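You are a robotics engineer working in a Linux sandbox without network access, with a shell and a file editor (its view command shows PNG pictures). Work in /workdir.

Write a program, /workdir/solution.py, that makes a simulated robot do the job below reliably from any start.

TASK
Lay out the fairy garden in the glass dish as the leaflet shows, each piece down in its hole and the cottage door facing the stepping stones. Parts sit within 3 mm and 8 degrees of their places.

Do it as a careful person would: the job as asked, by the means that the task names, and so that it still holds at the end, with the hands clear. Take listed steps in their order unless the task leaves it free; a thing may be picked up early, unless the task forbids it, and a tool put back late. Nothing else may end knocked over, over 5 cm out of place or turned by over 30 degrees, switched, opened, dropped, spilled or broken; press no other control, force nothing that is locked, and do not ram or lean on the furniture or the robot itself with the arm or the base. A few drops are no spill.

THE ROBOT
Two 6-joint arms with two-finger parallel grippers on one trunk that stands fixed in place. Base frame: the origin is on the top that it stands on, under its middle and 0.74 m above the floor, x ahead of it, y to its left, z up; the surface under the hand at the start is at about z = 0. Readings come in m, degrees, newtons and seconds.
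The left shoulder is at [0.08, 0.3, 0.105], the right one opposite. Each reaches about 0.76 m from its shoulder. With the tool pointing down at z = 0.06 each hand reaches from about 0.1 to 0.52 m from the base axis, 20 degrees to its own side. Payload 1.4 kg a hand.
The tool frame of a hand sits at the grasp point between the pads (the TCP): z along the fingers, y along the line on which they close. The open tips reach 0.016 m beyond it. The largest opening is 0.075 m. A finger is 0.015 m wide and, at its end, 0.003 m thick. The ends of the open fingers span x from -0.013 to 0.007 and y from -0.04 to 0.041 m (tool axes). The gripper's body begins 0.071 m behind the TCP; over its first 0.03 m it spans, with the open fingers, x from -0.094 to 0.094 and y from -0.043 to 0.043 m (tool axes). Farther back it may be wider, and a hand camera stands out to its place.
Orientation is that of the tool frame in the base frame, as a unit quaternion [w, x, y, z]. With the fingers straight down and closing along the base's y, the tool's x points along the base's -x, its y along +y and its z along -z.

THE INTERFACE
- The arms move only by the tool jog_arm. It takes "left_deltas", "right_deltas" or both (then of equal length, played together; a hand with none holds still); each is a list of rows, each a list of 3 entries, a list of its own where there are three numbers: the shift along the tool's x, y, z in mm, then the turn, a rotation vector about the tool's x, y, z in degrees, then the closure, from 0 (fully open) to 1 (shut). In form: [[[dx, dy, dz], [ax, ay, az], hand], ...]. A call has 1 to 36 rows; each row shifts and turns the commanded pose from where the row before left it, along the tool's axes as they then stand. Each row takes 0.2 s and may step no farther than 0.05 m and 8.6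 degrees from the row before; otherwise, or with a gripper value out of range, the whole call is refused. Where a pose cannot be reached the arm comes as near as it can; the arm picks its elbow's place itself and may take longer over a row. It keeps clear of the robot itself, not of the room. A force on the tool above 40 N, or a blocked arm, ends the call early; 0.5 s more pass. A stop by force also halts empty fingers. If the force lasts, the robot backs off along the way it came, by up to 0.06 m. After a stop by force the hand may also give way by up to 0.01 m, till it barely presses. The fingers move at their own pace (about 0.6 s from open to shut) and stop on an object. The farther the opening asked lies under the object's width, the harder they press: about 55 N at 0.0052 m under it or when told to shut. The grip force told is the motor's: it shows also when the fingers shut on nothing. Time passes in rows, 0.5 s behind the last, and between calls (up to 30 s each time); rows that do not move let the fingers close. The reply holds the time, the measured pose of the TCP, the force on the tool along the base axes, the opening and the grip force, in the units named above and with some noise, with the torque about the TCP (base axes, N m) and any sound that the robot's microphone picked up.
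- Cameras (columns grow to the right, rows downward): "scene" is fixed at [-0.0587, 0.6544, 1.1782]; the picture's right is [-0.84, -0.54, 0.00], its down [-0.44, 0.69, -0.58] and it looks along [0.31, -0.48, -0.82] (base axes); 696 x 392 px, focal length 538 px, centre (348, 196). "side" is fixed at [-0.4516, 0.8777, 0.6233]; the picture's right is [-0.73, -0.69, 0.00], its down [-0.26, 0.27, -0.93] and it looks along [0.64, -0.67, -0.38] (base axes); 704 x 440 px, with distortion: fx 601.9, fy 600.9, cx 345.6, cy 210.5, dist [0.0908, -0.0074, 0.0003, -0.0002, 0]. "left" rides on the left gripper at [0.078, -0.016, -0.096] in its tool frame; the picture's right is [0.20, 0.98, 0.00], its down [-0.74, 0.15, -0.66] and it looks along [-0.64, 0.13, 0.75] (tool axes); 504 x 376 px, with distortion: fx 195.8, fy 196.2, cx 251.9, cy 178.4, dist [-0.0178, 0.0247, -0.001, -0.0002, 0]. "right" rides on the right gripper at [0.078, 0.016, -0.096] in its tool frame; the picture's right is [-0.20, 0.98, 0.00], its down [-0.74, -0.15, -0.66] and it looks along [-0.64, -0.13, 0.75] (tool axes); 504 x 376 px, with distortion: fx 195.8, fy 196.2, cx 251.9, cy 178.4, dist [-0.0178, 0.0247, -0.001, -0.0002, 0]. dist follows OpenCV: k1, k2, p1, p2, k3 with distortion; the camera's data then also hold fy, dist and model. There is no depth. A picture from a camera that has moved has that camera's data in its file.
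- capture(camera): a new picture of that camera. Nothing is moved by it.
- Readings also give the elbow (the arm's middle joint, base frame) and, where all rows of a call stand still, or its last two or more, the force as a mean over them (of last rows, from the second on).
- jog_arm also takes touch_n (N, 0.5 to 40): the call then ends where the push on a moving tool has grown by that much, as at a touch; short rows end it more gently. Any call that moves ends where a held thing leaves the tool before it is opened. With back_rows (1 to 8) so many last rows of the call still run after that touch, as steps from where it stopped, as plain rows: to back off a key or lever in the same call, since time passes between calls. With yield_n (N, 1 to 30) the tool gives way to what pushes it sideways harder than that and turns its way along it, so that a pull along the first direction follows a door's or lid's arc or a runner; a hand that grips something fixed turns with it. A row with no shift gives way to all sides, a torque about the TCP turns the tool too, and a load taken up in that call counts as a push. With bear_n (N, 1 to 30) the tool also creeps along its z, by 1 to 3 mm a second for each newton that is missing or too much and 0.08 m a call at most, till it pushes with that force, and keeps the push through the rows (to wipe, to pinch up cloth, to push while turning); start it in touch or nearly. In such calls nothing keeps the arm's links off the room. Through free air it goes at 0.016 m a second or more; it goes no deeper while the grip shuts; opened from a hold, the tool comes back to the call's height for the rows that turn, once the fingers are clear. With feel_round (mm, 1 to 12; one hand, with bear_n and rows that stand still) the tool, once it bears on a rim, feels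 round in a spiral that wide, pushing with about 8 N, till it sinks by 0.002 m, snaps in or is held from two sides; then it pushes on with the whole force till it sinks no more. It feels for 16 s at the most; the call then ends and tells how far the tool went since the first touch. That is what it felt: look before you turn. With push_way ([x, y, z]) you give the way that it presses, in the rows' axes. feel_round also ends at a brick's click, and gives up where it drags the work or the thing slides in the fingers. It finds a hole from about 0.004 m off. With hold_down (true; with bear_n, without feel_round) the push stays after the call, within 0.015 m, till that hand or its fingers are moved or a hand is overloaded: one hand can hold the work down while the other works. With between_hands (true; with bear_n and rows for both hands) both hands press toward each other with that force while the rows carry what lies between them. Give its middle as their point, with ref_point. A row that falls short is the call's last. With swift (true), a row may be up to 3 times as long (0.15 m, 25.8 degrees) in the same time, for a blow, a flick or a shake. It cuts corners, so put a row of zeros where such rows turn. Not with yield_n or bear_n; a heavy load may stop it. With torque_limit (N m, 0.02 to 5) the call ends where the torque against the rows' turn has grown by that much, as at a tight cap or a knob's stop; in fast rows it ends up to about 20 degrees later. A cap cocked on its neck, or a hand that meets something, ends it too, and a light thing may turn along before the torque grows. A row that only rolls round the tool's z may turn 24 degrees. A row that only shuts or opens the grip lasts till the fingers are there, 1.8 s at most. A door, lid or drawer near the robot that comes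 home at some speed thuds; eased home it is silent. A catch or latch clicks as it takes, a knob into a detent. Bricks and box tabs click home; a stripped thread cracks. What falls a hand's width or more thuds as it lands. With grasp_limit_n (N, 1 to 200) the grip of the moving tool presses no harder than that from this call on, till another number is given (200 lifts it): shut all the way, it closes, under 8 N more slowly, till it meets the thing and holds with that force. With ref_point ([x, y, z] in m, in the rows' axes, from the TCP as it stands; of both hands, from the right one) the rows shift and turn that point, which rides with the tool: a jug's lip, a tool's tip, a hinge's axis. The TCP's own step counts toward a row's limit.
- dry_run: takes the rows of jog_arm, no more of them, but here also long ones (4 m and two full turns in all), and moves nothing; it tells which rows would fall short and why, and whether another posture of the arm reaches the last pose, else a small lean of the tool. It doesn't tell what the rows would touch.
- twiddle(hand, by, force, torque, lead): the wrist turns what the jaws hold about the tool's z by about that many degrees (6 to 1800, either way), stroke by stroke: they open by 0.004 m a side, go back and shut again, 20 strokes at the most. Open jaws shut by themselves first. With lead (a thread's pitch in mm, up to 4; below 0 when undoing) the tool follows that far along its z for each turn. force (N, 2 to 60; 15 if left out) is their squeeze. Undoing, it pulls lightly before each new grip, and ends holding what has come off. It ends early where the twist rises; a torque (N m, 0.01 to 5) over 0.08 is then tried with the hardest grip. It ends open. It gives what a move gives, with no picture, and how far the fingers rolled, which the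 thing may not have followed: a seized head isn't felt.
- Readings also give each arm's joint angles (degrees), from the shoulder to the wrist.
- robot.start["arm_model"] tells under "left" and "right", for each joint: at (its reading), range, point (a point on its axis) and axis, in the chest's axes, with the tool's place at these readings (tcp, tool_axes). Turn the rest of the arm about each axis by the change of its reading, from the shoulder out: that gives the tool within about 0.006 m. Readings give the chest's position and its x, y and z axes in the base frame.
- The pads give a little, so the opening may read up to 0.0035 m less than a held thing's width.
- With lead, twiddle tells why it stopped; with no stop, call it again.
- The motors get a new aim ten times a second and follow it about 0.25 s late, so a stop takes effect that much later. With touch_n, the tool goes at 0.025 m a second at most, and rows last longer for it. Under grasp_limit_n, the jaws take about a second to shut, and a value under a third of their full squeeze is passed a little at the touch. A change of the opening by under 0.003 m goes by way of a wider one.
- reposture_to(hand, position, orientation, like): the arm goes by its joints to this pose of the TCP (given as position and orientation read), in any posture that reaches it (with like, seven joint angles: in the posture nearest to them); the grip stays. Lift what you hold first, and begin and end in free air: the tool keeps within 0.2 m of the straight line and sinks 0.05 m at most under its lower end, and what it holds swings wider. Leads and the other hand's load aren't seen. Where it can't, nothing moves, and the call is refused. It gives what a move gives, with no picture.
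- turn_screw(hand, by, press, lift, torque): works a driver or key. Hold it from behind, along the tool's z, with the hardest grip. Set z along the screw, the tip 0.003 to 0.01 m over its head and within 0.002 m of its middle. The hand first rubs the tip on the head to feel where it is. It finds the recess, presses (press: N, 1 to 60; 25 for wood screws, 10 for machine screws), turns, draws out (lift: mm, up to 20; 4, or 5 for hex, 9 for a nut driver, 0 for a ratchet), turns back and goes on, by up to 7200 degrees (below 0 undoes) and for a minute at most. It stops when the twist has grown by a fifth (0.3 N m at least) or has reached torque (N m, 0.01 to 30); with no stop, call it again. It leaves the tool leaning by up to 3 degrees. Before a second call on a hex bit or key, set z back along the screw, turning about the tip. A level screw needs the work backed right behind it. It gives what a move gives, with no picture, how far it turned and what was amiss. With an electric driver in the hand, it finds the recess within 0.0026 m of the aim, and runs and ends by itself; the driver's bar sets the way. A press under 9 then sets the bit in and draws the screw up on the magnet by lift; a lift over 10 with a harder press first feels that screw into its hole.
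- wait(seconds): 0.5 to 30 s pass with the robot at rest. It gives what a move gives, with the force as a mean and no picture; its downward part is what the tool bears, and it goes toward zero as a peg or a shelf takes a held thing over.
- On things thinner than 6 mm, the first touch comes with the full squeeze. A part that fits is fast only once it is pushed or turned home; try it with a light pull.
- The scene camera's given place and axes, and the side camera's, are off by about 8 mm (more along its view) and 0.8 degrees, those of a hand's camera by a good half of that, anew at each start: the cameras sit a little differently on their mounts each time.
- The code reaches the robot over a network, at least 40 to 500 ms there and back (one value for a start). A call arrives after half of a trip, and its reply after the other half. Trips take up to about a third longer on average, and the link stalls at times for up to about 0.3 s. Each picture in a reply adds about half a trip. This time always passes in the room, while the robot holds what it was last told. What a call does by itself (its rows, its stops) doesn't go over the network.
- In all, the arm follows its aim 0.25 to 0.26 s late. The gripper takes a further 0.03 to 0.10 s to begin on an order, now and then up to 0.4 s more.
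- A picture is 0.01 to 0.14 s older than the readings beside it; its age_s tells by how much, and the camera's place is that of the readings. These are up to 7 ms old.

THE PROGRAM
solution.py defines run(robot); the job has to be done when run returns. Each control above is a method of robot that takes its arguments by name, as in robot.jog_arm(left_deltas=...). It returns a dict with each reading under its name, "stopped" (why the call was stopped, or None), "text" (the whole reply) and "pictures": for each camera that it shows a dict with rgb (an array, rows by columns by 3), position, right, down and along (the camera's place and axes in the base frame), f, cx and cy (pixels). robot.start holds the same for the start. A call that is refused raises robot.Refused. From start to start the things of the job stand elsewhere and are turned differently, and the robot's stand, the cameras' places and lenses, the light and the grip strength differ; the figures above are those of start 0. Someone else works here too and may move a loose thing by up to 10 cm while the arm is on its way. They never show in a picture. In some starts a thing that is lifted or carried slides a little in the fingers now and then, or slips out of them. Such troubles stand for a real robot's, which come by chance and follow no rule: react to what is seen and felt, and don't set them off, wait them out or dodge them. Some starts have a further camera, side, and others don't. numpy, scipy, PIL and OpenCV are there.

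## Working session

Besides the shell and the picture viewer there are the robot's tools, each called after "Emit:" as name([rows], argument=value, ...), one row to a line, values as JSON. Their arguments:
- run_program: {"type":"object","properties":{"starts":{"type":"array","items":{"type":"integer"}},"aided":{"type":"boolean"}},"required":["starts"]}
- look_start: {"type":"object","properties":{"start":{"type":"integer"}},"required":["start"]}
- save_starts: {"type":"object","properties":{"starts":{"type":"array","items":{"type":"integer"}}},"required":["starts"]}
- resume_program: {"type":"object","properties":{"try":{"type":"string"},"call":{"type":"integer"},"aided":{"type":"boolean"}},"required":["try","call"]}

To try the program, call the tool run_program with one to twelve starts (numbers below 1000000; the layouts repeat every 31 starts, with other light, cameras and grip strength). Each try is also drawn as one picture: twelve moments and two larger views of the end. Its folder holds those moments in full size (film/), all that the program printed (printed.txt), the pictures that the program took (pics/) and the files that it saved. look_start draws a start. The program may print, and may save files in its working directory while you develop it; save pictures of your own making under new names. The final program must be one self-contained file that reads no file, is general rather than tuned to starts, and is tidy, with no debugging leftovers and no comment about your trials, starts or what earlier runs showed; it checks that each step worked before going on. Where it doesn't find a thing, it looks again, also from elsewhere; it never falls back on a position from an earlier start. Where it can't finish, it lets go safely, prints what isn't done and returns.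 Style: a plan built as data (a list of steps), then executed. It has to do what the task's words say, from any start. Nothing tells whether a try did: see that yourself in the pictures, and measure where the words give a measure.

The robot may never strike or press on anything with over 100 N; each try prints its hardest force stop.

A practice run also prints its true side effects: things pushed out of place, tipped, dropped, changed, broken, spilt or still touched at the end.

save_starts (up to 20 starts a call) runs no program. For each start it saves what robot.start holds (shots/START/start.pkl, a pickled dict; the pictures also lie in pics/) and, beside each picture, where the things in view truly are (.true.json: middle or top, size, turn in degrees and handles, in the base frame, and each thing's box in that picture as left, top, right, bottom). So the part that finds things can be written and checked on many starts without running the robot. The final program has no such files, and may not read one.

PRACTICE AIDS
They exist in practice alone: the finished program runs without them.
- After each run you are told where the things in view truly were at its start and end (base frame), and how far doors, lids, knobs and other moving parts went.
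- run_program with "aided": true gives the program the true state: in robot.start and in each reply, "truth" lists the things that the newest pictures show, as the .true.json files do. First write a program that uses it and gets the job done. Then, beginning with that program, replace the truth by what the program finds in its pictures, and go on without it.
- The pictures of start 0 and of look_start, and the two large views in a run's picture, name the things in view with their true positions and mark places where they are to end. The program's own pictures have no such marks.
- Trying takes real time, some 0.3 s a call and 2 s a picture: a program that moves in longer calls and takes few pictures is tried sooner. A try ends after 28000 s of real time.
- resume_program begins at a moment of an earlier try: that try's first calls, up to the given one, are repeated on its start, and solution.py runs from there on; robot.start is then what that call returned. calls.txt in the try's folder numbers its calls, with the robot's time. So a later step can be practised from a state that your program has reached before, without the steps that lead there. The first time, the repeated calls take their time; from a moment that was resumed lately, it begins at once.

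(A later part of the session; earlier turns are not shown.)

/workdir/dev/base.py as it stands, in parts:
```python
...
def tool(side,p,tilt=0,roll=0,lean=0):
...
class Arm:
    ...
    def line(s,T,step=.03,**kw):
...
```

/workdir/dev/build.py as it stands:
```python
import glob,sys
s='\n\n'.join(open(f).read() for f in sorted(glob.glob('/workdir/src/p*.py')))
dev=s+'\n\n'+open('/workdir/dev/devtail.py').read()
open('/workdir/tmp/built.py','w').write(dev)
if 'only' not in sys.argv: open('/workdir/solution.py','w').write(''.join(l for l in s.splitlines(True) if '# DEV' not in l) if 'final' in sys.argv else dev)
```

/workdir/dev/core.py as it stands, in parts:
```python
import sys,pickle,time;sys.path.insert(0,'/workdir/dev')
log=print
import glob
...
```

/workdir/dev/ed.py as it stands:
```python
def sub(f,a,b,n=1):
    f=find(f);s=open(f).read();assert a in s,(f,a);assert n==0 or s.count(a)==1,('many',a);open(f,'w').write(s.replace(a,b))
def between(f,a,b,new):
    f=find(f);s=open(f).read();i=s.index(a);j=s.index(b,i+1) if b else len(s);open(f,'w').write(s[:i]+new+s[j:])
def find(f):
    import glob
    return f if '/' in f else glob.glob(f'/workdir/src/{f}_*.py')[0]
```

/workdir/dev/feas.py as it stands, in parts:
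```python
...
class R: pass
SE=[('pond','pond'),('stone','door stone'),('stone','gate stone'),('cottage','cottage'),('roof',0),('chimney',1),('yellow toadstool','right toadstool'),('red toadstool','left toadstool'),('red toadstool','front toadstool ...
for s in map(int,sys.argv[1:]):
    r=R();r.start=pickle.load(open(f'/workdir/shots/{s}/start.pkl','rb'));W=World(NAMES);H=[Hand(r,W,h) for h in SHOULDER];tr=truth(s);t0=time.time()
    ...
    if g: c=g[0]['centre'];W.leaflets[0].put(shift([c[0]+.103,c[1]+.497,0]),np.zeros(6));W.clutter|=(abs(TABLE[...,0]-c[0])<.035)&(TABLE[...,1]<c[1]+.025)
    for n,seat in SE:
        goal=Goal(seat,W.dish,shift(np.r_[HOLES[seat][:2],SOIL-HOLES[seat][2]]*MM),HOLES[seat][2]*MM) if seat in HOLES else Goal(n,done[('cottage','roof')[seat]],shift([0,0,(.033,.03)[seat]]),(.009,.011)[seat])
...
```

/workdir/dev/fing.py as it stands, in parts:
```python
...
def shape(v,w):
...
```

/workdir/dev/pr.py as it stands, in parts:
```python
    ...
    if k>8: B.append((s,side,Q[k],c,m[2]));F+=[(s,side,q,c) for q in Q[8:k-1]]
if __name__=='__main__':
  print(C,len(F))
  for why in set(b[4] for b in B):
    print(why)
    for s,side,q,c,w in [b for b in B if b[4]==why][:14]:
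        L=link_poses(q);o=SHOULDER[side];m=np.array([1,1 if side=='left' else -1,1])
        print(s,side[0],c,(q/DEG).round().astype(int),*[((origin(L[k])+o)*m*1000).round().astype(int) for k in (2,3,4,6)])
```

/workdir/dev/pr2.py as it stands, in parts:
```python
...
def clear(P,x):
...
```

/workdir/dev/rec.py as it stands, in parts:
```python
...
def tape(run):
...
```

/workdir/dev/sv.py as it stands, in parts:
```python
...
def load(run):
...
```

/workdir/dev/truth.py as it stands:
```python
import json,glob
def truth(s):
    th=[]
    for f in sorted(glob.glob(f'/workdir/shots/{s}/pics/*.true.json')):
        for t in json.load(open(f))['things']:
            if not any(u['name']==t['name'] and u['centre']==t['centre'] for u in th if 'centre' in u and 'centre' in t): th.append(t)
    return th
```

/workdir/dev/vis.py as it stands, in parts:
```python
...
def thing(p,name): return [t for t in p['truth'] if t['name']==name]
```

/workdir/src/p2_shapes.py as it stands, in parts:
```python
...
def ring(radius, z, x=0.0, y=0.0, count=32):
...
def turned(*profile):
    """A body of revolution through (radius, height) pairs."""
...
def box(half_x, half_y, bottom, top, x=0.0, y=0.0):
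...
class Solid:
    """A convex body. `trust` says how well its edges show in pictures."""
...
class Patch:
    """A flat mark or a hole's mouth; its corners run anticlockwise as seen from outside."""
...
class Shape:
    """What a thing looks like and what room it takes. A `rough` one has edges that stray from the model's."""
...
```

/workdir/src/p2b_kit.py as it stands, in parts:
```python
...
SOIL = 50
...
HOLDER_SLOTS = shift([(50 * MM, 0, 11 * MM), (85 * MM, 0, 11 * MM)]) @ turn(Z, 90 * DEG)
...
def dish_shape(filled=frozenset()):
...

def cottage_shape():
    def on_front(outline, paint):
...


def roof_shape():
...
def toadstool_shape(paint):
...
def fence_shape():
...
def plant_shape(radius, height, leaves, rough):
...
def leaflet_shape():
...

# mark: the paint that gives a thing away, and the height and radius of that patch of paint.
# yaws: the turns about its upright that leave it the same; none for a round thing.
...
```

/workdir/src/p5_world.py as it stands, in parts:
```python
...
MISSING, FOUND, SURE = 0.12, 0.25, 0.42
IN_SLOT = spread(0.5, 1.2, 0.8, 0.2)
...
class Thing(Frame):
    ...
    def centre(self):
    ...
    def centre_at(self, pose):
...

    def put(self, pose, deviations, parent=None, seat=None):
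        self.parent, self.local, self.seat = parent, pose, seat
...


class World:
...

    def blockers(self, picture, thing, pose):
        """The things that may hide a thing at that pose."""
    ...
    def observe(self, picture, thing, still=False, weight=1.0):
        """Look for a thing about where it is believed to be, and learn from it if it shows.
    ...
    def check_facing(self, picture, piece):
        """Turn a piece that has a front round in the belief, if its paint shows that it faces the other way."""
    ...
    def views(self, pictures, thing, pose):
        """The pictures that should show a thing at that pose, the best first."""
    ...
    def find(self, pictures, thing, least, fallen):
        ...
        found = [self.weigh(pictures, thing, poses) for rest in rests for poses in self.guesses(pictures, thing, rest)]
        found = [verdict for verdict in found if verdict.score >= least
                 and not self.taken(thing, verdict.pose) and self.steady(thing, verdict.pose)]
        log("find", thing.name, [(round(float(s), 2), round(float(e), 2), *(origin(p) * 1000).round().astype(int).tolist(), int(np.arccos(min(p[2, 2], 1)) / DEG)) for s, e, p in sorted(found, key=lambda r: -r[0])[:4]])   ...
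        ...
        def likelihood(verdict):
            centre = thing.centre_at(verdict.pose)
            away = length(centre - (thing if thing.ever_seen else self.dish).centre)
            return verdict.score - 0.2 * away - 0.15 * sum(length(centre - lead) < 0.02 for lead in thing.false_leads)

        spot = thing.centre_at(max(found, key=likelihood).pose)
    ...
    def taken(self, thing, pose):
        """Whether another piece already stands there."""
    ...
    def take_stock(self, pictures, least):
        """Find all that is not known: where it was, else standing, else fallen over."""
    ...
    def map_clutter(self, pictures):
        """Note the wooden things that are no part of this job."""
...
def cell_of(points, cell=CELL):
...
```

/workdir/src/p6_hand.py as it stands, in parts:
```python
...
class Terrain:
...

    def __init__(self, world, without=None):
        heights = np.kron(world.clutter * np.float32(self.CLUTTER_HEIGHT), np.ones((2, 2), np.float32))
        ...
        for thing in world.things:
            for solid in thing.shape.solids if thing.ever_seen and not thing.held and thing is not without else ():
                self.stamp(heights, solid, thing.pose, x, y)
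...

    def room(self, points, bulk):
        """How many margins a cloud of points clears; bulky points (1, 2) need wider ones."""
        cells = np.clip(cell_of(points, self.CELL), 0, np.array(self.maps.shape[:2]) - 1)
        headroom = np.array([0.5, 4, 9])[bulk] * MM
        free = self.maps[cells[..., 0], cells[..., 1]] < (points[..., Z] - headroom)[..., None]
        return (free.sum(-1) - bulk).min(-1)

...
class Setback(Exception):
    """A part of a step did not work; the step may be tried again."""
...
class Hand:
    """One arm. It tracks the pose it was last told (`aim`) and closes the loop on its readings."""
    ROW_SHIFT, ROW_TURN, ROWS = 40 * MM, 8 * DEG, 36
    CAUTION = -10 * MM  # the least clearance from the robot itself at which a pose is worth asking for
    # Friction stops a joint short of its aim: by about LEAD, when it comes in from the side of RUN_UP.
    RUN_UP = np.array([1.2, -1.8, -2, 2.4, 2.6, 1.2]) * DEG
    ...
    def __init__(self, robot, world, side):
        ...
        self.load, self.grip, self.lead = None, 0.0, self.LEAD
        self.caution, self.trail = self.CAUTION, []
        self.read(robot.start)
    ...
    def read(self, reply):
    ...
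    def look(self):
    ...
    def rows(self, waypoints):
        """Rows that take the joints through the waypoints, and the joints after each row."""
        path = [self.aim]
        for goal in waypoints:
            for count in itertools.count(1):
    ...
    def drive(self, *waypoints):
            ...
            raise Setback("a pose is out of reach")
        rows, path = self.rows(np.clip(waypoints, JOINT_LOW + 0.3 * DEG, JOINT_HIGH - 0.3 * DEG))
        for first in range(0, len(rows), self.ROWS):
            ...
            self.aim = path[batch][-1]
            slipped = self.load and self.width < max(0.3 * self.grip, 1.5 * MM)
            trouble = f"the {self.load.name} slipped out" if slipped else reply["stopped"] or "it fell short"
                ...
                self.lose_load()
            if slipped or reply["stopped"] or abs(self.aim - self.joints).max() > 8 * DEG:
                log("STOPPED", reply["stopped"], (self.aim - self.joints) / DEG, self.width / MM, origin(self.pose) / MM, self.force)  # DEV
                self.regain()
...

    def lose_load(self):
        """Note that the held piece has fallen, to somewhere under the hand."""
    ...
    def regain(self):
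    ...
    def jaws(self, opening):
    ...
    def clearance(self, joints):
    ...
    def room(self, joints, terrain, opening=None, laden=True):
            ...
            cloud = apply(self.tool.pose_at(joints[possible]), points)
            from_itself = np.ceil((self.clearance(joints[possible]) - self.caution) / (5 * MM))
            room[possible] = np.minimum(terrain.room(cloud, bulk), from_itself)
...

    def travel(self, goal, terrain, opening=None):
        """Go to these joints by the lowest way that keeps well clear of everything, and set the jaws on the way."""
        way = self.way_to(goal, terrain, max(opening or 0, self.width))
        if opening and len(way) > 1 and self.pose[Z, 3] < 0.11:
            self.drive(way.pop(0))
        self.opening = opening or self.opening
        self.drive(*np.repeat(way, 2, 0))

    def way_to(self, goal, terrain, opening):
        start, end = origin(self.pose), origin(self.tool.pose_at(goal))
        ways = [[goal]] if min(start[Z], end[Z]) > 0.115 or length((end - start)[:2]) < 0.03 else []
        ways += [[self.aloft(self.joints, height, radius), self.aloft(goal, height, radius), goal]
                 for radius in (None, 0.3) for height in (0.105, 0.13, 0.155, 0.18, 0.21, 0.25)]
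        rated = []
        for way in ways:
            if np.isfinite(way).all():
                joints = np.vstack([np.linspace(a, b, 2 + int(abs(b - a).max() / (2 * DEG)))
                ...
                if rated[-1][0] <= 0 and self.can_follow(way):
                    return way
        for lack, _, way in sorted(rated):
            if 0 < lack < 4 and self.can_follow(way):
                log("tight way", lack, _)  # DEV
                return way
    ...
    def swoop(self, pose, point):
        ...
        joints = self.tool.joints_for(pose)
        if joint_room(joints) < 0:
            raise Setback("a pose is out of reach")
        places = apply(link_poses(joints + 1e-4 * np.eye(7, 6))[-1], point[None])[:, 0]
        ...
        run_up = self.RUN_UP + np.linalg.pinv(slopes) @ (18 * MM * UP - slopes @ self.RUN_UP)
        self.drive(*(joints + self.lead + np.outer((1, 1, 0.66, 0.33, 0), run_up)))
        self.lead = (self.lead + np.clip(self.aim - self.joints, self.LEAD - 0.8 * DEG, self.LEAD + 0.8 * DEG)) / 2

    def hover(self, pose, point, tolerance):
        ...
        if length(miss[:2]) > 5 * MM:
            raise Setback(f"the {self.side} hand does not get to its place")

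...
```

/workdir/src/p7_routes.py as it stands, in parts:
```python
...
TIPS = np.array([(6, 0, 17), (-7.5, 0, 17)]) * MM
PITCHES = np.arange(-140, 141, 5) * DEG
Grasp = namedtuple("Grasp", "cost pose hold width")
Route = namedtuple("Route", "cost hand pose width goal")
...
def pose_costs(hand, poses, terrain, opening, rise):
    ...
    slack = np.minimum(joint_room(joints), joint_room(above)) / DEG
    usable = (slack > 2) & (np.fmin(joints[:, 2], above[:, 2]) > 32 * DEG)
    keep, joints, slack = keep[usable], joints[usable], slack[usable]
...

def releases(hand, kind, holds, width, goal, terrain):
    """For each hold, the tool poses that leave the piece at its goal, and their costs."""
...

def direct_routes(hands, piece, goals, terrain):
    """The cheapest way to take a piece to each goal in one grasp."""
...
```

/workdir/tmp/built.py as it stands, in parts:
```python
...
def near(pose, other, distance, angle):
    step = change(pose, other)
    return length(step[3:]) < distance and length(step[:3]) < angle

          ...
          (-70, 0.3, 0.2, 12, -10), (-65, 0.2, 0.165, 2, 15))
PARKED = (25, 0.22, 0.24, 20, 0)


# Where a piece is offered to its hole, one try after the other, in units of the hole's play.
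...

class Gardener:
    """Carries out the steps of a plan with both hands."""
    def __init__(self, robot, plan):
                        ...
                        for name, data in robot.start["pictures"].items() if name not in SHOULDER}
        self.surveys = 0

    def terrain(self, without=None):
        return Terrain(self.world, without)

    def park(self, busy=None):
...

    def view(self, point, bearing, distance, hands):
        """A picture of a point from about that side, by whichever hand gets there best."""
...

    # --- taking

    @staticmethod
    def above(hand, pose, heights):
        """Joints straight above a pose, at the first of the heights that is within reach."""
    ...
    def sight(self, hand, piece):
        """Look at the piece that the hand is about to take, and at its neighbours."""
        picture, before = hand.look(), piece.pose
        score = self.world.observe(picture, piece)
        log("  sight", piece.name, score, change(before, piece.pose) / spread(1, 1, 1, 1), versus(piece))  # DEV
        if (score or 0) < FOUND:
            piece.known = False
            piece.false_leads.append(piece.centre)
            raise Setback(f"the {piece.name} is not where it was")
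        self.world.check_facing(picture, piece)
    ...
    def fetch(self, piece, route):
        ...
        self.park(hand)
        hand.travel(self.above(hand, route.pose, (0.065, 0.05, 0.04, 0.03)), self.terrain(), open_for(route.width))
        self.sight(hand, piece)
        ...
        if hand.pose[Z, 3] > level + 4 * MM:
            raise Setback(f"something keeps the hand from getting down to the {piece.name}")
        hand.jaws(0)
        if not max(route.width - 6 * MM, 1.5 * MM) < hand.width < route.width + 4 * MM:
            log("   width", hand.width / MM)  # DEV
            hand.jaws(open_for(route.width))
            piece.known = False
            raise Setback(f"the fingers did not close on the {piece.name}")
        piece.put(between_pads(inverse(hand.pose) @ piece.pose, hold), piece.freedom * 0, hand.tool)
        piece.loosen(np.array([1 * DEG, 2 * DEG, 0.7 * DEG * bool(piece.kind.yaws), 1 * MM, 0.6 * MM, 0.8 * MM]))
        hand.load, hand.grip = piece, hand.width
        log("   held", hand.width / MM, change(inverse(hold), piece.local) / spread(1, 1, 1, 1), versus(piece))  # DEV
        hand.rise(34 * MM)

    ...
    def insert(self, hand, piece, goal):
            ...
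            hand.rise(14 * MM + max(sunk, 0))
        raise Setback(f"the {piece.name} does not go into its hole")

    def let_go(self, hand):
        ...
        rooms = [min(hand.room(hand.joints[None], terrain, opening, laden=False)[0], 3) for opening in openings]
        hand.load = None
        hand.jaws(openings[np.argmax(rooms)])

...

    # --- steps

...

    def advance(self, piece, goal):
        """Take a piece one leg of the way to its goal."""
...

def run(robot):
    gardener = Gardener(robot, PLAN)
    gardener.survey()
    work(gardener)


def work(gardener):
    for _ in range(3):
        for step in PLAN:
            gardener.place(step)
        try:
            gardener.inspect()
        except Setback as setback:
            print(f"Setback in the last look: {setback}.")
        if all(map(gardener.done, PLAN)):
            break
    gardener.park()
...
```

View /workdir/tmp/a.png

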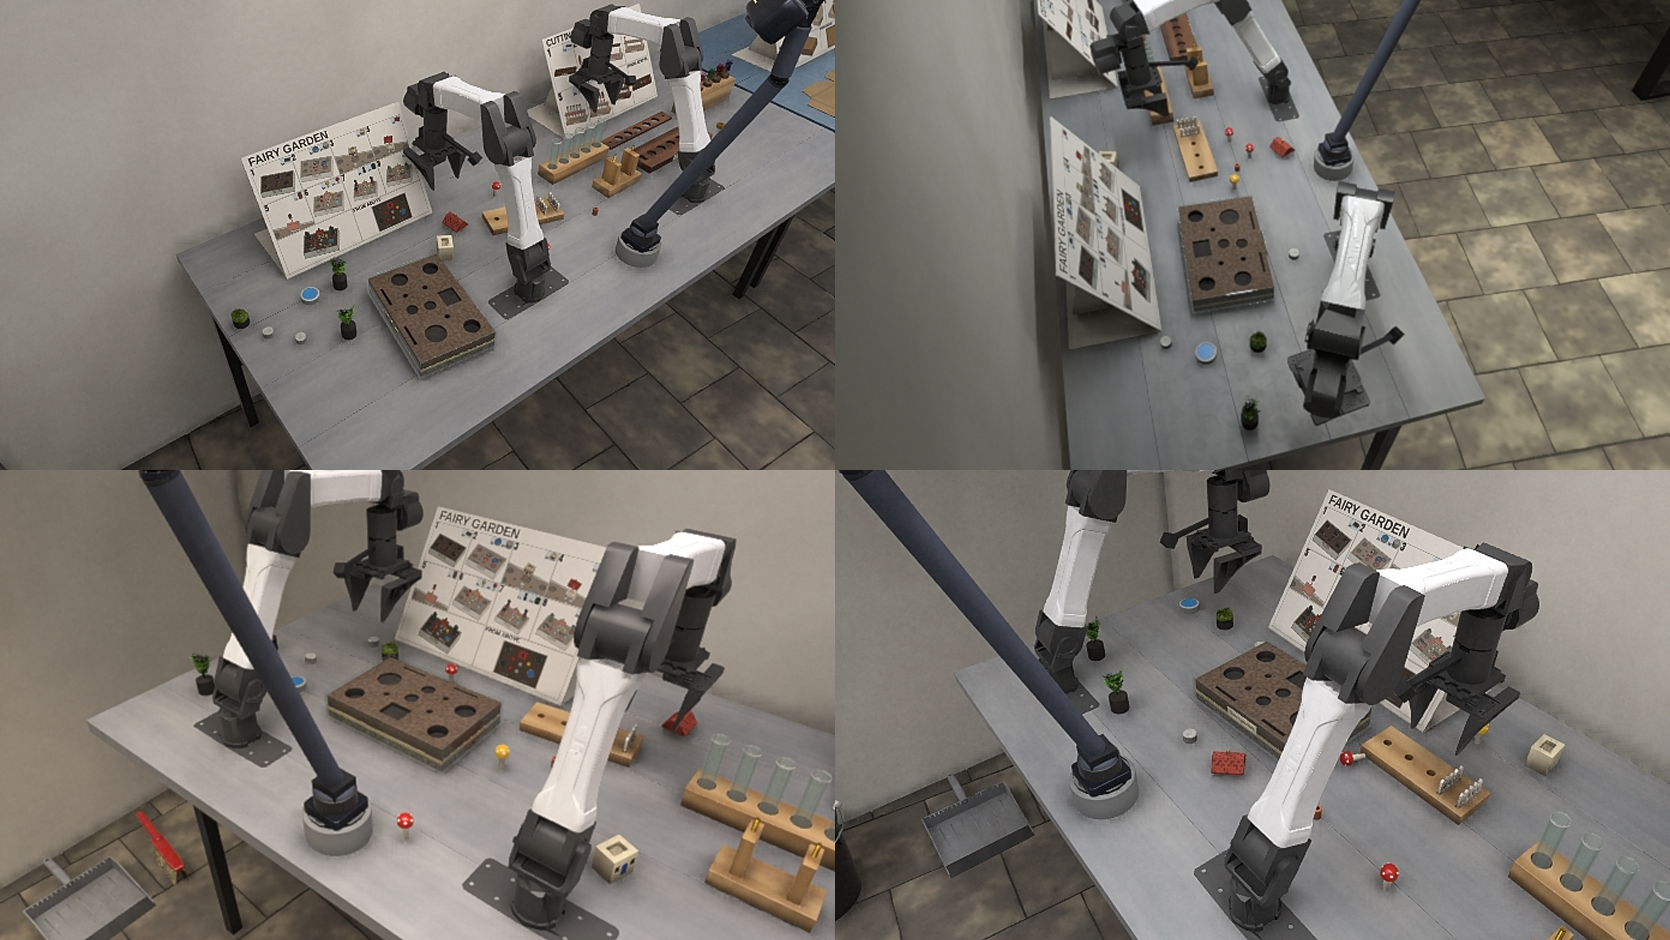

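```bash
cd /workdir/dev; python - <<'E'
from ed import *
# ---- kit
between('p2b','# mark: the paint',None,'''# A way to pinch a piece: the height on it, the turn of the jaws' line from its y, the width there,
# what this grip costs more than the best one, and how far the hand may be pitched about the jaws' line.
Grip = namedtuple("Grip", "height angle width cost pitches", defaults=(0, (-140, 140)))
TOADSTOOL_GRIPS = (Grip(34, 0, 24), Grip(18, 0, 10, 10, (-120, -85)))

# mark: the paint that gives a thing away, and the height and radius of that patch of paint.
# yaws: the turns about its upright that leave it the same; none for a round thing.
# tips: the ways it can have fallen over, as turns about x and y.
Kind = namedtuple("Kind", "shape mark yaws tips grips", defaults=((), ()))
ROLLED = ((0, 90),)
LEANING = ((0, 30), (0, 55), (0, 77))
KINDS = {
    "dish": Kind(dish_shape(), ("soil", SOIL, (131, 88)), (0,)),
    "holder": Kind(holder_shape(), ("wood", 18, (100, 38)), (0,)),
    "leaflet": Kind(leaflet_shape(), ("paper", 0, (210,)), (0,)),
    "pond": Kind(Shape(Solid(turned((21.9, 0), (22, 16.1))), Patch(ring(17.8, 16.1), "blue", darker=False)),
                 ("blue", 16, 18), (), ROLLED, [Grip(14, 0, 44)]),
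    "roof": Kind(roof_shape(), ("red", 20, 24), (0, 180), ((32, 0), (126, 0), (0, 90)),
                 [Grip(18, 90, 52), Grip(9, 0, 45, 15)]),
    "fern": Kind(plant_shape(17, 30, ((5, 30), (17, 58), (14, 80)), rough=1.5),
                 ("green", 52, 17), (), ROLLED, [Grip(25, 0, 36)]),
    "moss": Kind(plant_shape(18.1, 22, ((18.2, 22), (14, 31), (5, 36)), rough=3),
                 ("green", 28, 18), (), ROLLED, [Grip(19, 0, 36)]),
    "red toadstool": Kind(toadstool_shape("red"), ("red", 37, 12), (), LEANING, TOADSTOOL_GRIPS),
    "yellow toadstool": Kind(toadstool_shape("yellow"), ("yellow", 37, 12), (), LEANING, TOADSTOOL_GRIPS),
    "cottage": Kind(cottage_shape(), ("cream", 38, 22), (0,), ((90, 0), (-90, 0), (0, 90), (0, -90)),
                    [Grip(30, 0, 36), Grip(30, 90, 44)]),
    "chimney": Kind(Shape(Solid(turned((7.1, 0), (7.1, 19.7)), "terracotta"), Patch(ring(3.4, 19.7, count=16))),
                    ("terracotta", 13, 8), (), ROLLED, [Grip(14, 0, 14)]),
    "stone": Kind(Shape(Solid(turned((11.9, 0), (11.95, 15)), "pale")), ("light", 15, 12), (), ROLLED,
                  [Grip(13.5, 0, 24)]),
    "fence": Kind(fence_shape(), ("light", 24, 20), (0, 180), ((90, 0),), [Grip(26, 90, 52), Grip(28, 0, 4, 10)]),
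}
''')
sub('p2b','def cottage_shape():','''def holder_shape():
    holes = [Patch(ring(7, 20, x, count=16), trust=2) for x in (-75, -30, 15)]
    return Shape(Solid(box(100, 37.5, 0, 20), "wood", trust=0.4), *holes, step=5)


def cottage_shape():''')
# ---- world
sub('p5','''    def put(self, pose, deviations''','''    def misses_at(self, pose):
        """How often it was sought in vain at that pose."""
        return sum(length(self.centre_at(pose) - lead) < 0.015 for lead in self.false_leads)

    def call_in_question(self):
        self.known = False
        self.false_leads.append(self.centre)

    def put(self, pose, deviations''')
sub('p5','''        found = [verdict for verdict in found if verdict.score >= least
''','''        found = [verdict._replace(score=verdict.score - 0.07 * thing.misses_at(verdict.pose)) for verdict in found]
        found = [verdict for verdict in found if verdict.score >= least
''')
sub('p5','''            centre = thing.centre_at(verdict.pose)
            away = length(centre - (thing if thing.ever_seen else self.dish).centre)
            return verdict.score - 0.2 * away - 0.15 * sum(length(centre - lead) < 0.02 for lead in thing.false_leads)
''','''            away = length(thing.centre_at(verdict.pose) - (thing if thing.ever_seen else self.dish).centre)
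            return verdict.score - 0.2 * away - 0.05 * (verdict.pose[Z, Z] < 0.9)
''')
# ---- hand
sub('p6','def __init__(self, world, without=None):','def __init__(self, world, without=()):')
sub('p6','and thing is not without else ()','and thing not in without else ()')
sub('p6','''    def room(self, points, bulk):
        """How many margins a cloud of points clears; bulky points (1, 2) need wider ones."""
        cells = np.clip(cell_of(points, self.CELL), 0, np.array(self.maps.shape[:2]) - 1)
        headroom = np.array([0.5, 4, 9])[bulk] * MM
        free = self.maps[cells[..., 0], cells[..., 1]] < (points[..., Z] - headroom)[..., None]
''','''    def heights(self, points):
        """The height under each point, for each margin."""
        cells = np.clip(cell_of(points, self.CELL), 0, np.array(self.maps.shape[:2]) - 1)
        return self.maps[cells[..., 0], cells[..., 1]]

    def room(self, points, bulk):
        """How many margins a cloud of points clears; bulky points (1, 2) need wider ones."""
        headroom = np.array([0.5, 4, 9])[bulk] * MM
        free = self.heights(points) < (points[..., Z] - headroom)[..., None]
''')
sub('p6','''        self.caution, self.trail = self.CAUTION, []''','''        self.trail = []  # the last waypoints by which it came
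        self.shunned = []  # poses at which something went wrong''')
sub('p6','''    CAUTION = -10 * MM  # the least clearance from the robot itself at which a pose is worth asking for\n''','')
sub('p6',"np.ceil((self.clearance(joints[possible]) - self.caution) / (5 * MM))","2 + np.ceil(self.clearance(joints[possible]) / (5 * MM))")
sub('p6','''            if slipped or reply["stopped"] or abs(self.aim - self.joints).max() > 8 * DEG:
                log("STOPPED", reply["stopped"],''','''            if slipped or reply["stopped"] or "out of reach" in reply["text"] or abs(self.aim - self.joints).max() > 8 * DEG:
                log("STOPPED", reply["stopped"], [l for l in reply["text"].splitlines() if "reach" in l],''')
between('p6','    def travel(self','    def way_to','''    def travel(self, goal, terrain, opening=None):
        """Go to these joints by the lowest way that keeps well clear of everything, and set the jaws on the way."""
        way = self.way_to(goal, terrain, max(opening or 0, self.width))
        if not way and self.trail:
            trail, self.trail = self.trail, []
            self.drive(*np.repeat(trail[::-1], 2, 0))
            way = self.way_to(goal, terrain, max(opening or 0, self.width))
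        if not way:
            raise Setback(f"the {self.side} hand finds no free way")
        self.trail = (self.trail + way)[-2 if len(way) > 1 else -4:]
        if opening and len(way) > 1 and self.pose[Z, 3] < 0.11:
            self.drive(way.pop(0))
        self.opening = opening or self.opening
        self.drive(*np.repeat(way, 2, 0))

''')
sub('p6','''                return way
        raise Setback(f"the {self.side} hand finds no free way")

    def can_follow''','''                return way
        return None

    def can_follow''')
sub('p6','''        self.drive(*(joints + self.lead + np.outer((1, 1, 0.66, 0.33, 0), run_up)))
''','''        way = joints + self.lead + np.outer((1, 1, 0.66, 0.33, 0), run_up)
        if self.clearance(way).min() < 30 * MM and not self.can_follow(way):
            raise Setback(f"the {self.side} arm would come too near the robot")
        self.drive(*way)
''')
sub('p6','''        path = [self.aim]
        for goal in waypoints:''','''        path = [self.aim]
        for goal in np.clip(waypoints, JOINT_LOW + 0.3 * DEG, JOINT_HIGH - 0.3 * DEG):''')
sub('p6',"self.rows(np.clip(waypoints, JOINT_LOW + 0.3 * DEG, JOINT_HIGH - 0.3 * DEG))","self.rows(waypoints)")
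# ---- routes
sub('p7','PITCHES = np.arange(-140, 141, 5) * DEG\n','')
between('p7','    usable = (slack > 2)','def releases','''    elbow = np.fmin(joints[:, 2], above[:, 2]) / DEG
    usable = (slack > 2) & (elbow > 20)
    keep, joints, slack, elbow = keep[usable], joints[usable], slack[usable], elbow[usable]
    room = np.clip(hand.room(joints, terrain, opening, laden=False), 0, 5)
    tilt = np.arccos(-flat[keep, Z, Z].clip(-1, 1)) / DEG
    costs[keep] = (np.array([np.inf, 15, 5, 2, 0.6, 0])[room] + (tilt / 20) ** 2 + 0.1 * joints[:, 5] ** 2
                   + np.interp(slack, (2, 4, 10), (5, 0.9, 0)) + np.interp(elbow, (20, 32, 68), (8, 0.6, 0)))
    for pose in hand.shunned if len(keep) else ():
        costs[keep] += 6 * near(pose, flat[keep], 20 * MM, 30 * DEG)
    return costs.reshape(poses.shape[:-2])


def grasps(hand, kind, pose, grip, terrain):
    """The best way for a hand to take a piece that has this pose, for each way of holding it by that grip."""
    stands = alike(kind, pose)
    if pose[Z, Z] < np.cos(12 * DEG) and not kind.yaws:
        stands = stands[np.argsort(abs(stands[:, Z, Y]))[:6]]
    under = terrain.heights(apply(pose, kind.shape.centre[None]) + ring(9 * MM, 0, count=8))[:, 0]
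    floor = max(apply(pose, kind.shape.corners)[:, Z].min(), under.min())
    pitches = np.arange(grip.pitches[0], grip.pitches[1] + 1, 5) * DEG
    for flip in (0, 180) if len(kind.yaws) == 1 else (0,):
        holds = shift(grip.height * MM * UP) @ turn(Z, (grip.angle + flip) * DEG) @ turn(Y, np.pi + pitches) @ shift(-PAD)
        poses = stands[:, None] @ holds
        poses = raised(poses, np.maximum(floor + 1.2 * MM - apply(poses, TIPS)[..., Z].min(-1), 0))
        costs = grip.cost + pose_costs(hand, poses, terrain, open_for(grip.width * MM), 30 * MM)
        for k, best in enumerate(costs.argmin(0)):
            if np.isfinite(costs[best, k]):
                yield Grasp(costs[best, k], poses[best, k], inverse(stands[best]) @ poses[best, k])


''')
sub('p7','"cost pose hold width")','"cost pose hold")')
between('p7','def direct_routes',None,'''def direct_routes(hands, kind, pose, goals, terrain):
    """The cheapest way to take a piece from this pose to each goal in one grasp."""
    best = [Route(np.inf, None, None, None, goal) for goal in goals]
    for grip, hand in itertools.product(kind.grips, hands):
        found = list(grasps(hand, kind, pose, grip, terrain)) if any(route.cost > grip.cost for route in best) else []
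        for k, goal in enumerate(goals if found else ()):
            costs, poses, holds = map(np.array, zip(*found))
            costs = costs + releases(hand, kind, holds, grip.width * MM, goal, terrain)[1].min(0)
            if costs.min() < best[k].cost:
                best[k] = Route(costs.min(), hand, poses[costs.argmin()], grip.width * MM, goal)
    return best


def free_places(piece, terrain, rest):
    """Free places on the table where a piece can rest that way between two grasps."""
    rest = shift(-piece.centre_at(rest) * (1, 1, 0) - apply(rest, piece.shape.corners)[:, Z].min() * UP) @ rest
    spots = grid(np.arange(0.12, 0.45, 0.02), np.arange(-0.45, 0.7, 0.02), [0])
    around = np.vstack([ring(piece.shape.radius * part, 3 * MM, count=10) for part in (0.4, 1)])
    spots = spots[terrain.room(spots[:, None] + around, np.zeros(len(around), int)) >= 4]
    chosen = []
    for wanted in ((0.22, 0, 0), (0.32, 0, 0), (0.14, 0, 0), (0.25, 0.1, 0), (0.25, -0.1, 0), (0.2, 0.16, 0),
                   (0.2, -0.16, 0), (0.32, 0.3, 0), (0.32, -0.3, 0), (0.22, 0.5, 0), (0.4, 0.5, 0), piece.centre):
        if len(spots):
            chosen.append(spots[length(spots - wanted).argmin()])
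            spots = spots[length(spots - chosen[-1]) > 0.04]
    sweep = 360 if rest[Z, Z] < 0.9 else 360 / len(piece.kind.yaws) if piece.kind.yaws else 1
    return [Goal(None, None, shift(spot) @ turn(Z, yaw * DEG) @ rest, 0.0) for spot in chosen for yaw in np.arange(0, sweep, 45)]


def plan_route(hands, piece, goal, terrain, stopovers):
    """The first leg of the best way to a goal: straight there, or to a stopover for a new grasp.

    A fallen piece that can't be stood up from where it lies is first laid where it can.
    """
    def by_way_of(places, onward, best):
        for first in sorted(direct_routes(hands, piece.kind, piece.pose, places, terrain), key=lambda route: route.cost):
            if first.cost + REGRASP_COST < best.cost:
                cost = first.cost + REGRASP_COST + onward(goal_pose(first.goal))
                best = first._replace(cost=cost) if cost < best.cost else best
        return best

    def to_goal(pose):
        direct, = direct_routes(hands, piece.kind, pose, [goal], terrain)
        return min(direct.cost, 40 + 100 * length(origin(pose) - (0.25, 0, 0)))

    def to_stand(pose):
        stands = [Goal(None, None, shift(piece.centre_at(pose) * (1, 1, 0)) @ turn(Z, yaw * DEG), 0.0)
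                  for yaw in (range(0, 360, 45) if piece.kind.yaws else [0])]
        direct, *others = direct_routes(hands, piece.kind, pose, [goal, *stands], terrain)
        return min(direct.cost, *(REGRASP_COST + other.cost for other in others))

    route, = direct_routes(hands, piece.kind, piece.pose, [goal], terrain)
    if route.cost > REGRASP_COST + 1:
        route = by_way_of(stopovers(piece), to_goal, route)
    if route.hand is None and piece.tilt > 12 * DEG:
        route = by_way_of(free_places(piece, terrain, piece.pose), to_stand, route)
    return route
''')
sub('p7','Grasp = namedtuple','REGRASP_COST = 7.0\nGrasp = namedtuple')
E
```

```text
(no output)
```

```bash
cd /workdir/dev; python - <<'E'
from ed import *
sub('p1','return length(step[3:]) < distance and length(step[:3]) < angle','return (length(step[..., 3:]) < distance) & (length(step[..., :3]) < angle)')
sub('p7','costs[keep] += 6 * near(pose, flat[keep], 20 * MM, 30 * DEG)','costs[keep] += 6 * near(raised(pose, flat[keep, Z, 3] - pose[Z, 3]), flat[keep], 20 * MM, 30 * DEG)')
sub('p6','''    def lose_load(self):''','''    def balk(self, pose, trouble):
        """A setback at a pose, which later plans will avoid."""
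        self.shunned.append(pose)
        return Setback(f"the {self.side} hand {trouble}")

    def lose_load(self):''')
between('p6','            slipped = self.load and','    def balk','''            load = self.load
            if load and self.width < max(0.3 * self.grip, 1.5 * MM):
                self.lose_load()
            if reply["stopped"] or "out of reach" in reply["text"] or abs(self.aim - self.joints).max() > 8 * DEG:
                log("STOPPED", reply["stopped"], [l for l in reply["text"].splitlines() if "reach" in l], (self.aim - self.joints) / DEG, self.width / MM, origin(self.pose) / MM, self.force)  # DEV
                self.regain()
                if self.load is load:
                    raise self.balk(self.tool.pose_at(path[-1]), f"stopped short ({reply['stopped'] or 'out of reach'})")
            if self.load is not load:
                raise Setback(f"the {load.name} slipped out of the fingers")

''')
sub('p6','raise Setback(f"the {self.side} hand finds no free way")','raise self.balk(self.tool.pose_at(goal), "finds no free way")')
sub('p6','''        if joint_room(joints) < 0:
            raise Setback("a pose is out of reach")''','''        if joint_room(joints) < 0:
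            raise self.balk(pose, "does not reach its place")''')
sub('p6','raise Setback(f"the {self.side} arm would come too near the robot")','raise self.balk(pose, "would come too near the robot")')
sub('p6','raise Setback(f"the {self.side} hand does not get to its place")','raise self.balk(pose, "does not get to its place")')
sub('p5','''    def blockers(self, picture''','''    def riders(self, piece):
        """The pieces that sit on a piece, from the bottom up."""
        return [rider for other in self.pieces if other.parent is piece for rider in (other, *self.riders(other))]

    def blockers(self, picture''')
sub('p8','''        self.surveys = 0

    def terrain(self, without=None):''','''        self.surveys = 0
        self.route = None  # that of the piece taken last
        self.retry = False  # whether a failed delivery may be tried again with the same grasp

    def terrain(self, *without):''')
between('p8','    def view(self','    # --- taking','''    def views(self, point, bearings, distance, hands):
        """Pictures of a point from about these sides, by whichever hand gets there best; none where no hand does."""
        for bearing in bearings:
            terrain = self.terrain()
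            (cost, joints), hand = min(((hand.vantage(point, bearing, distance, terrain), hand) for hand in hands),
                                       key=lambda option: option[0][0])
            if np.isfinite(cost):
                self.park(hand)
                if persist(hand.travel, joints, terrain, tries=1):
                    yield hand.look()

    def search(self, thing):
        """Look for a thing round its last place, and then everywhere."""
        print(f"Looking for the {thing.name}.")
        if thing.ever_seen:
            bearings = (np.array([180, 90, 270, 0]) + 35 * len(thing.false_leads[1:])) * DEG
            pictures = list(self.views(thing.centre, bearings, 0.24, self.hands))
            self.park()
            self.world.take_stock(pictures + self.overview(), SURE)
        if not thing.known and self.surveys < 8:
            self.survey()
        log("  searched", thing.name, thing.known, versus(thing))  # DEV

''')
sub('p8','''        if (score or 0) < FOUND:
            piece.known = False
            piece.false_leads.append(piece.centre)
            raise''','''        if (score or 0) < FOUND and not piece.misses_at(piece.pose):
            piece.call_in_question()
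            raise''')
sub('p8','''"""Look at the piece that the hand is about to take, and at its neighbours."""''','''"""Look at the piece that the hand is about to take, and at its neighbours.

        If a search has already confirmed it after a miss, the fingers will tell whether it is there.
        """''')
sub('p8','def above(hand, pose, heights):','def above(hand, pose, heights=(0.065, 0.05, 0.04, 0.03)):')
sub('p8','self.above(hand, route.pose, (0.065, 0.05, 0.04, 0.03))','self.above(hand, route.pose)')
sub('p8','''            raise Setback(f"something keeps the hand from getting down to the {piece.name}")
        hand.jaws(0)''','''            raise hand.balk(hand.pose, f"does not get down to the {piece.name}")
        hand.relax()
        hand.jaws(0)''')
sub('p8','''            hand.jaws(open_for(route.width))
            piece.known = False
            raise Setback(f"the fingers did not close on the {piece.name}")''','''            hand.jaws(open_for(route.width))
            piece.call_in_question()
            raise hand.balk(hand.pose, f"did not close on the {piece.name}")''')
sub('p8','''        hand.load, hand.grip = piece, hand.width
''','''        hand.load, hand.grip = piece, hand.width
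        self.route, self.retry = route._replace(pose=hand.pose), True
''')
sub('p8','raise Setback(f"the {piece.name} does not go into its hole")','raise hand.balk(hand.pose, f"does not get the {piece.name} into its hole")')
between('p8','        hand.load = None\n        hand.jaws(openings','    # --- steps','''        hand.load.put(hand.pose @ hand.load.local, spread(2, 3, 2, 2))
        hand.load = None
        hand.jaws(openings[np.argmax(rooms)])

    def verify(self, hand, piece):
        """Look at a piece that the hand has set down; at one in its seat, from two sides."""
        side = np.cross(origin(hand.camera.pose) - piece.centre, UP)
        side *= np.sign(side @ -self.world.dish.pose[:3, Y])
        bearings = [np.arctan2(side[Y], side[X])] if piece.seat else []
        scores = []
        for picture in itertools.chain([hand.look()], self.views(piece.centre, bearings, 0.17, [hand])):
            self.world.observe(picture, self.world.dish)
            scores.append(self.world.observe(picture, piece))
            self.world.check_facing(picture, piece)
            log("  verify", scores[-1], piece.home, change(piece.seat.local, piece.local) / spread(1, 1, 1, 1) if piece.seat else "", versus(piece, piece.parent))  # DEV
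        piece.known = min((score for score in scores if score is not None), default=0) >= FOUND

    def deliver(self, hand, goal):
        piece = hand.load
        try:
            goal = self.insert(hand, piece, goal)
            self.let_go(hand)
        finally:
            # Whether let go or slipped out, a piece that left the hand over its goal is first sought there.
            if not hand.load and length((piece.centre - piece.centre_at(goal_pose(goal)))[:2]) < 0.015:
                known = piece.known
                doubt = spread(1, 1.2, 0.8, 0.8) if goal.name else IN_SLOT if goal.base else spread(0.05, 3, 1.5, 0.1)
                piece.put(goal.local, doubt, goal.base, goal if goal.name else None)
                piece.known = known
        hand.rise(45 * MM)
        self.verify(hand, piece)

    def stopovers(self, piece):
        """Places where a piece can stand and wait for a new grasp."""
        if piece.name != "fence":
            return free_places(piece, self.terrain(piece), np.eye(4))
        holder = self.world.holder
        return [Goal(None, holder, slot, 9 * MM) for slot in HOLDER_SLOTS
                if holder.known and not self.world.taken(piece, holder.pose @ slot)]

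    def put_aside(self, hand):
        """Stand a held piece on a free place, or else leave it where it was taken."""
        piece, terrain = hand.load, self.terrain()
        goals = self.stopovers(piece)
        costs = [releases(hand, piece.kind, inverse(piece.local)[None], hand.width, goal, terrain)[1].min()
                 + 10 * length(origin(goal_pose(goal)) - piece.centre) for goal in goals]
        if np.isfinite(costs).any():
            persist(self.deliver, hand, goals[np.argmin(costs)], tries=1)
        if hand.load:
            hand.travel(self.above(hand, self.route.pose), terrain)
            hand.hover(raised(self.route.pose, 12 * MM), PAD, 2 * MM)
            hand.sink(self.route.pose[Z, 3], 6 * MM)
            self.let_go(hand)
            piece.known = False
            hand.rise(45 * MM)

''')
between('p8','    def advance(self',None,'''    def next_move(self, piece, goal):
        """What to move next, and how: the piece itself, or another that keeps the hands from it."""
        in_the_way = self.world.riders(piece)[-1:]
        if not in_the_way:
            route = plan_route(self.hands, piece, goal, self.terrain(piece), self.stopovers)
            if route.hand:
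                return piece, route
            crowd = [other for other in self.world.pieces
                     if other.known and not other.home and 0 < length(other.centre - piece.centre) < 0.12]
            if crowd and plan_route(self.hands, piece, goal, self.terrain(piece, *crowd), self.stopovers).hand:
                in_the_way = sorted(crowd, key=lambda other: length(other.centre - piece.centre))
        for other in in_the_way:
            places = [place for place in self.stopovers(other) if length(origin(goal_pose(place)) - piece.centre) > 0.125]
            routes = [route for route in direct_routes(self.hands, other.kind, other.pose, places, self.terrain(other)) if route.hand]
            if routes:
                return other, min(routes, key=lambda route: route.cost)
        piece.call_in_question()
        raise Setback(f"no hand can take the {piece.name} where it lies")

    def advance(self, piece, goal):
        """Take a piece one leg of the way to its goal."""
        for thing in (self.world.dish, *self.world.pieces):
            needed = thing in (piece, goal.base, self.world.dish)
            if not thing.known and (needed or self.surveys < 3):
                self.search(thing)
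            if needed and not thing.known:
                raise Setback(f"the {thing.name} is nowhere to be seen")
        if self.route and self.route.hand.load:
            if self.retry:
                self.retry = False
                self.deliver(self.route.hand, self.route.goal)
            else:
                self.put_aside(self.route.hand)
        elif not piece.home:
            piece, route = self.next_move(piece, goal)
            log("ROUTE", piece.name, route.hand.side, "cost %.1f tilt %.0f width %.0f" % (route.cost, np.arccos(-route.pose[2, 2] * .99999) / DEG, route.width / MM), route.goal.name, route.hand.tool.joints_for(route.pose) / DEG)  # DEV
            self.fetch(piece, route)
            self.deliver(route.hand, route.goal)

    def place(self, step):
        """Carry out a step, unless it is done or what it builds on is not."""
        piece, goal = self.piece_for(step), self.goal_of(step)
        for _ in range(12):
            if piece.home or goal.base in self.world.pieces and goal.base.known and not goal.base.home:
                return
            persist(self.advance, piece, goal, tries=1)

    def inspect(self):
        """Look at the whole garden from several sides."""
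        dish, seen = self.world.dish, set()
        seated = [piece for piece in self.world.pieces if piece.seat]
        for x, y, bearing in INSPECTION if seated else ():
            point = apply(dish.pose, np.array([[x, y, SOIL + 15]]) * MM)[0]
            for picture in self.views(point, [np.arctan2(dish.pose[Y, X], dish.pose[X, X]) + bearing * DEG], 0.19, self.hands):
                self.world.observe(picture, dish)
                seen.update(piece for piece in seated
                            if length(piece.centre - point) < 0.1 and (self.world.observe(picture, piece) or 0) >= FOUND)
        for piece in seated:
            piece.known = piece in seen
            log("  inspect", piece.name, piece.home, change(piece.seat.local, piece.local) / spread(1, 1, 1, 1), versus(piece, piece.parent))  # DEV

    def withdraw(self):
        """Set down whatever is still held and take the hands clear."""
        for hand in self.hands:
            if hand.load:
                self.put_aside(hand)
        self.park()
''')
sub('p8','''PARKED = (25, 0.22, 0.24, 20, 0)

''','''PARKED = (25, 0.22, 0.24, 20, 0)
# Points of the dish that the last check looks at, and from which side.
INSPECTION = ((-60, -20, 215), (-50, 10, 150), (0, -10, 270), (60, -20, 325), (50, 10, 30))''')
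sub('p8','''class Gardener:''','''def persist(action, *arguments, tries=3):
    """Run an action until it ends without a setback; returns whether it did."""
    for _ in range(tries):
        try:
            action(*arguments)
            return True
        except Setback as setback:
            print(f"Setback: {setback}.")
    return False


class Gardener:''')
between('p9','def run(robot)',None,'''def run(robot):
    gardener = Gardener(robot, PLAN)
    persist(gardener.survey)
    work(gardener)  # DEV
def work(gardener):  # DEV
    for _ in range(3):
        for step in PLAN:
            gardener.place(step)
        persist(gardener.inspect)
        if all(map(gardener.done, PLAN)):
            break
    persist(gardener.withdraw)
    for step in PLAN:
        if not gardener.done(step):
            print(f"Not done: the {step.piece} is not in its place ({step.seat}).")
''')
sub('/workdir/dev/rec.py','''            s.n+=1
            try: r=''','''            s.n+=1
            if s.n>1250: raise RuntimeError('cap')
            try: r=''')
s=open('feas.py').read()
i=s.index('    for n,seat in SE:')
body='''def plan_all(r,W,H,s):
    t0=time.time();G=Gardener(r,PLAN);G.world=W;G.hands=H;o=[]
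    for st in PLAN:
        p,goal=G.piece_for(st),G.goal_of(st);txt=p.name[:3]+':'
        if not p.known: o.append(txt+'?');p.put(goal.local,np.zeros(6),goal.base,goal);continue
        for k in range(6):
            try: q,ro=G.next_move(p,goal)
            except Setback: txt+='FAIL';break
            txt+=(q.name[:3] if q is not p else '')+f"{ro.hand.side[0]}{np.arccos(-ro.pose[2,2]*.99999)/DEG:.0f}"+(f"w{ro.width/MM:.0f}" if abs(ro.width/MM-q.kind.grips[0].width)>.1 else '')+f"({ro.cost:.0f})";q.put(goal_pose(ro.goal),np.zeros(6))
            if ro.goal is goal: break
        p.put(goal.local,np.zeros(6),goal.base,goal)
        if k or 'FAIL' in txt or ro.cost>5: o.append(txt)
    print(s,round(time.time()-t0),'s',' '.join(o),flush=True)
'''
s=s[:i].replace('for s in map(int,sys.argv[1:]):','def setup(s):')+'    return r,W,H\n'+body+'''if __name__=='__main__':
  for s in sys.argv[1:]:
    if '_' in s:
        W,P,tr=load(s);W.take_stock(P,FOUND);W.map_clutter(P);r=R();r.start=next(tape(s))[2];H=[Hand(r,W,h) for h in SHOULDER]
        for h,t in zip(H,[f for f in W.belief.frames if isinstance(f,Tool)]): h.tool=t
        plan_all(r,W,H,s)
    else: plan_all(*setup(int(s)),s)
'''
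open('feas.py','w').write(s)
E
sed -i 's/^log=print/log=lambda *a:None/' core.py
(python feas.py $(seq 0 2 30) 010_start30 010_start19 010_start23 > ../tmp/f0.txt &  python feas.py $(seq 1 2 29) 010_start1 010_start21 005_start5 > ../tmp/f1.txt; wait); sort -n ../tmp/f0.txt ../tmp/f1.txt
```

```text
0 1 s chi:r20(7) yel:r25(6) fer:?
1 3 s sto:l35(15)l0(0) yel:FAIL mos:l45(24)l5(0)
2 1 s 
3 1 s mos:l10(5)
4 2 s red:r5(10)l5(2) fen:r30(8)
5 1 s chi:r30(9)
6 1 s roo:r0(13)l5(1) yel:r35(8)
7 1 s 
8 1 s 
9 1 s 
010_start1 1 s pon:l20(7) sto:l35(16)l0(0) yel:l19(5) mos:FAIL
010_start19 2 s roo:l45(18) red:l35(9) fen:r40w4(24)
010_start21 1 s cot:r30(8) yel:r35(8)
010_start23 2 s fer:l45(24)
010_start30 3 s cot:r25(12)r10w44(1) red:r13(22)r45(10)
10 1 s cot:r15(9)r0w44(0) fen:r20(6)
11 2 s cot:r0w44(7)l0w44(0) fen:r25(6)
12 1 s 
13 2 s cot:r0(8)l0(1) chi:?
14 2 s red:r0(9)l10(1)
15 1 s 
16 1 s 
17 3 s chi:r30(8) red:r0(9)l10(2) fen:l45(14)
18 1 s roo:r10(8)r5(0)
19 2 s roo:r20(15)l0(0) red:r40(13) fen:r40w4(24)
20 1 s 
21 2 s cot:r5(8)l0w44(0)
22 1 s sto:FAIL cot:r20(10)l0w44(0) fen:l30(9)
23 1 s fer:l40(14)
24 1 s sto:l30(8)
25 1 s cot:r5w44(5)
26 1 s roo:r15w45(25)l5(1) fen:r30w4(16)
27 1 s cot:r10(8)r0w44(0)
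28 1 s roo:r10(9)l5(1) red:r15(6)
29 1 s 
30 1 s red:FAILTraceback (most recent call last):
  File "/workdir/dev/feas.py", line 32, in <module>
    W,P,tr=load(s);W.take_stock(P,FOUND);W.map_clutter(P);r=R();r.start=next(tape(s))[2];H=[Hand(r,W,h) for h in SHOULDER]
           ~~~~^^^
  File "/workdir/dev/sv.py", line 7, in load
    for n,k,r in tape(run):
                 ~~~~^^^^^
  File "/workdir/dev/rec.py", line 20, in tape
    with open(d+'/tape.pkl','rb') as f:
         ~~~~^^^^^^^^^^^^^^^^^^^^
FileNotFoundError: [Errno 2] No such file or directory: '/workdir/runs/005_start5/tape.pkl'
```

```bash
cd /workdir; python dev/build.py; python -c "
import ast;ast.parse(open('solution.py').read())"; python -m pyflakes solution.py 2>/dev/null | head
```

```text
(no output)
```

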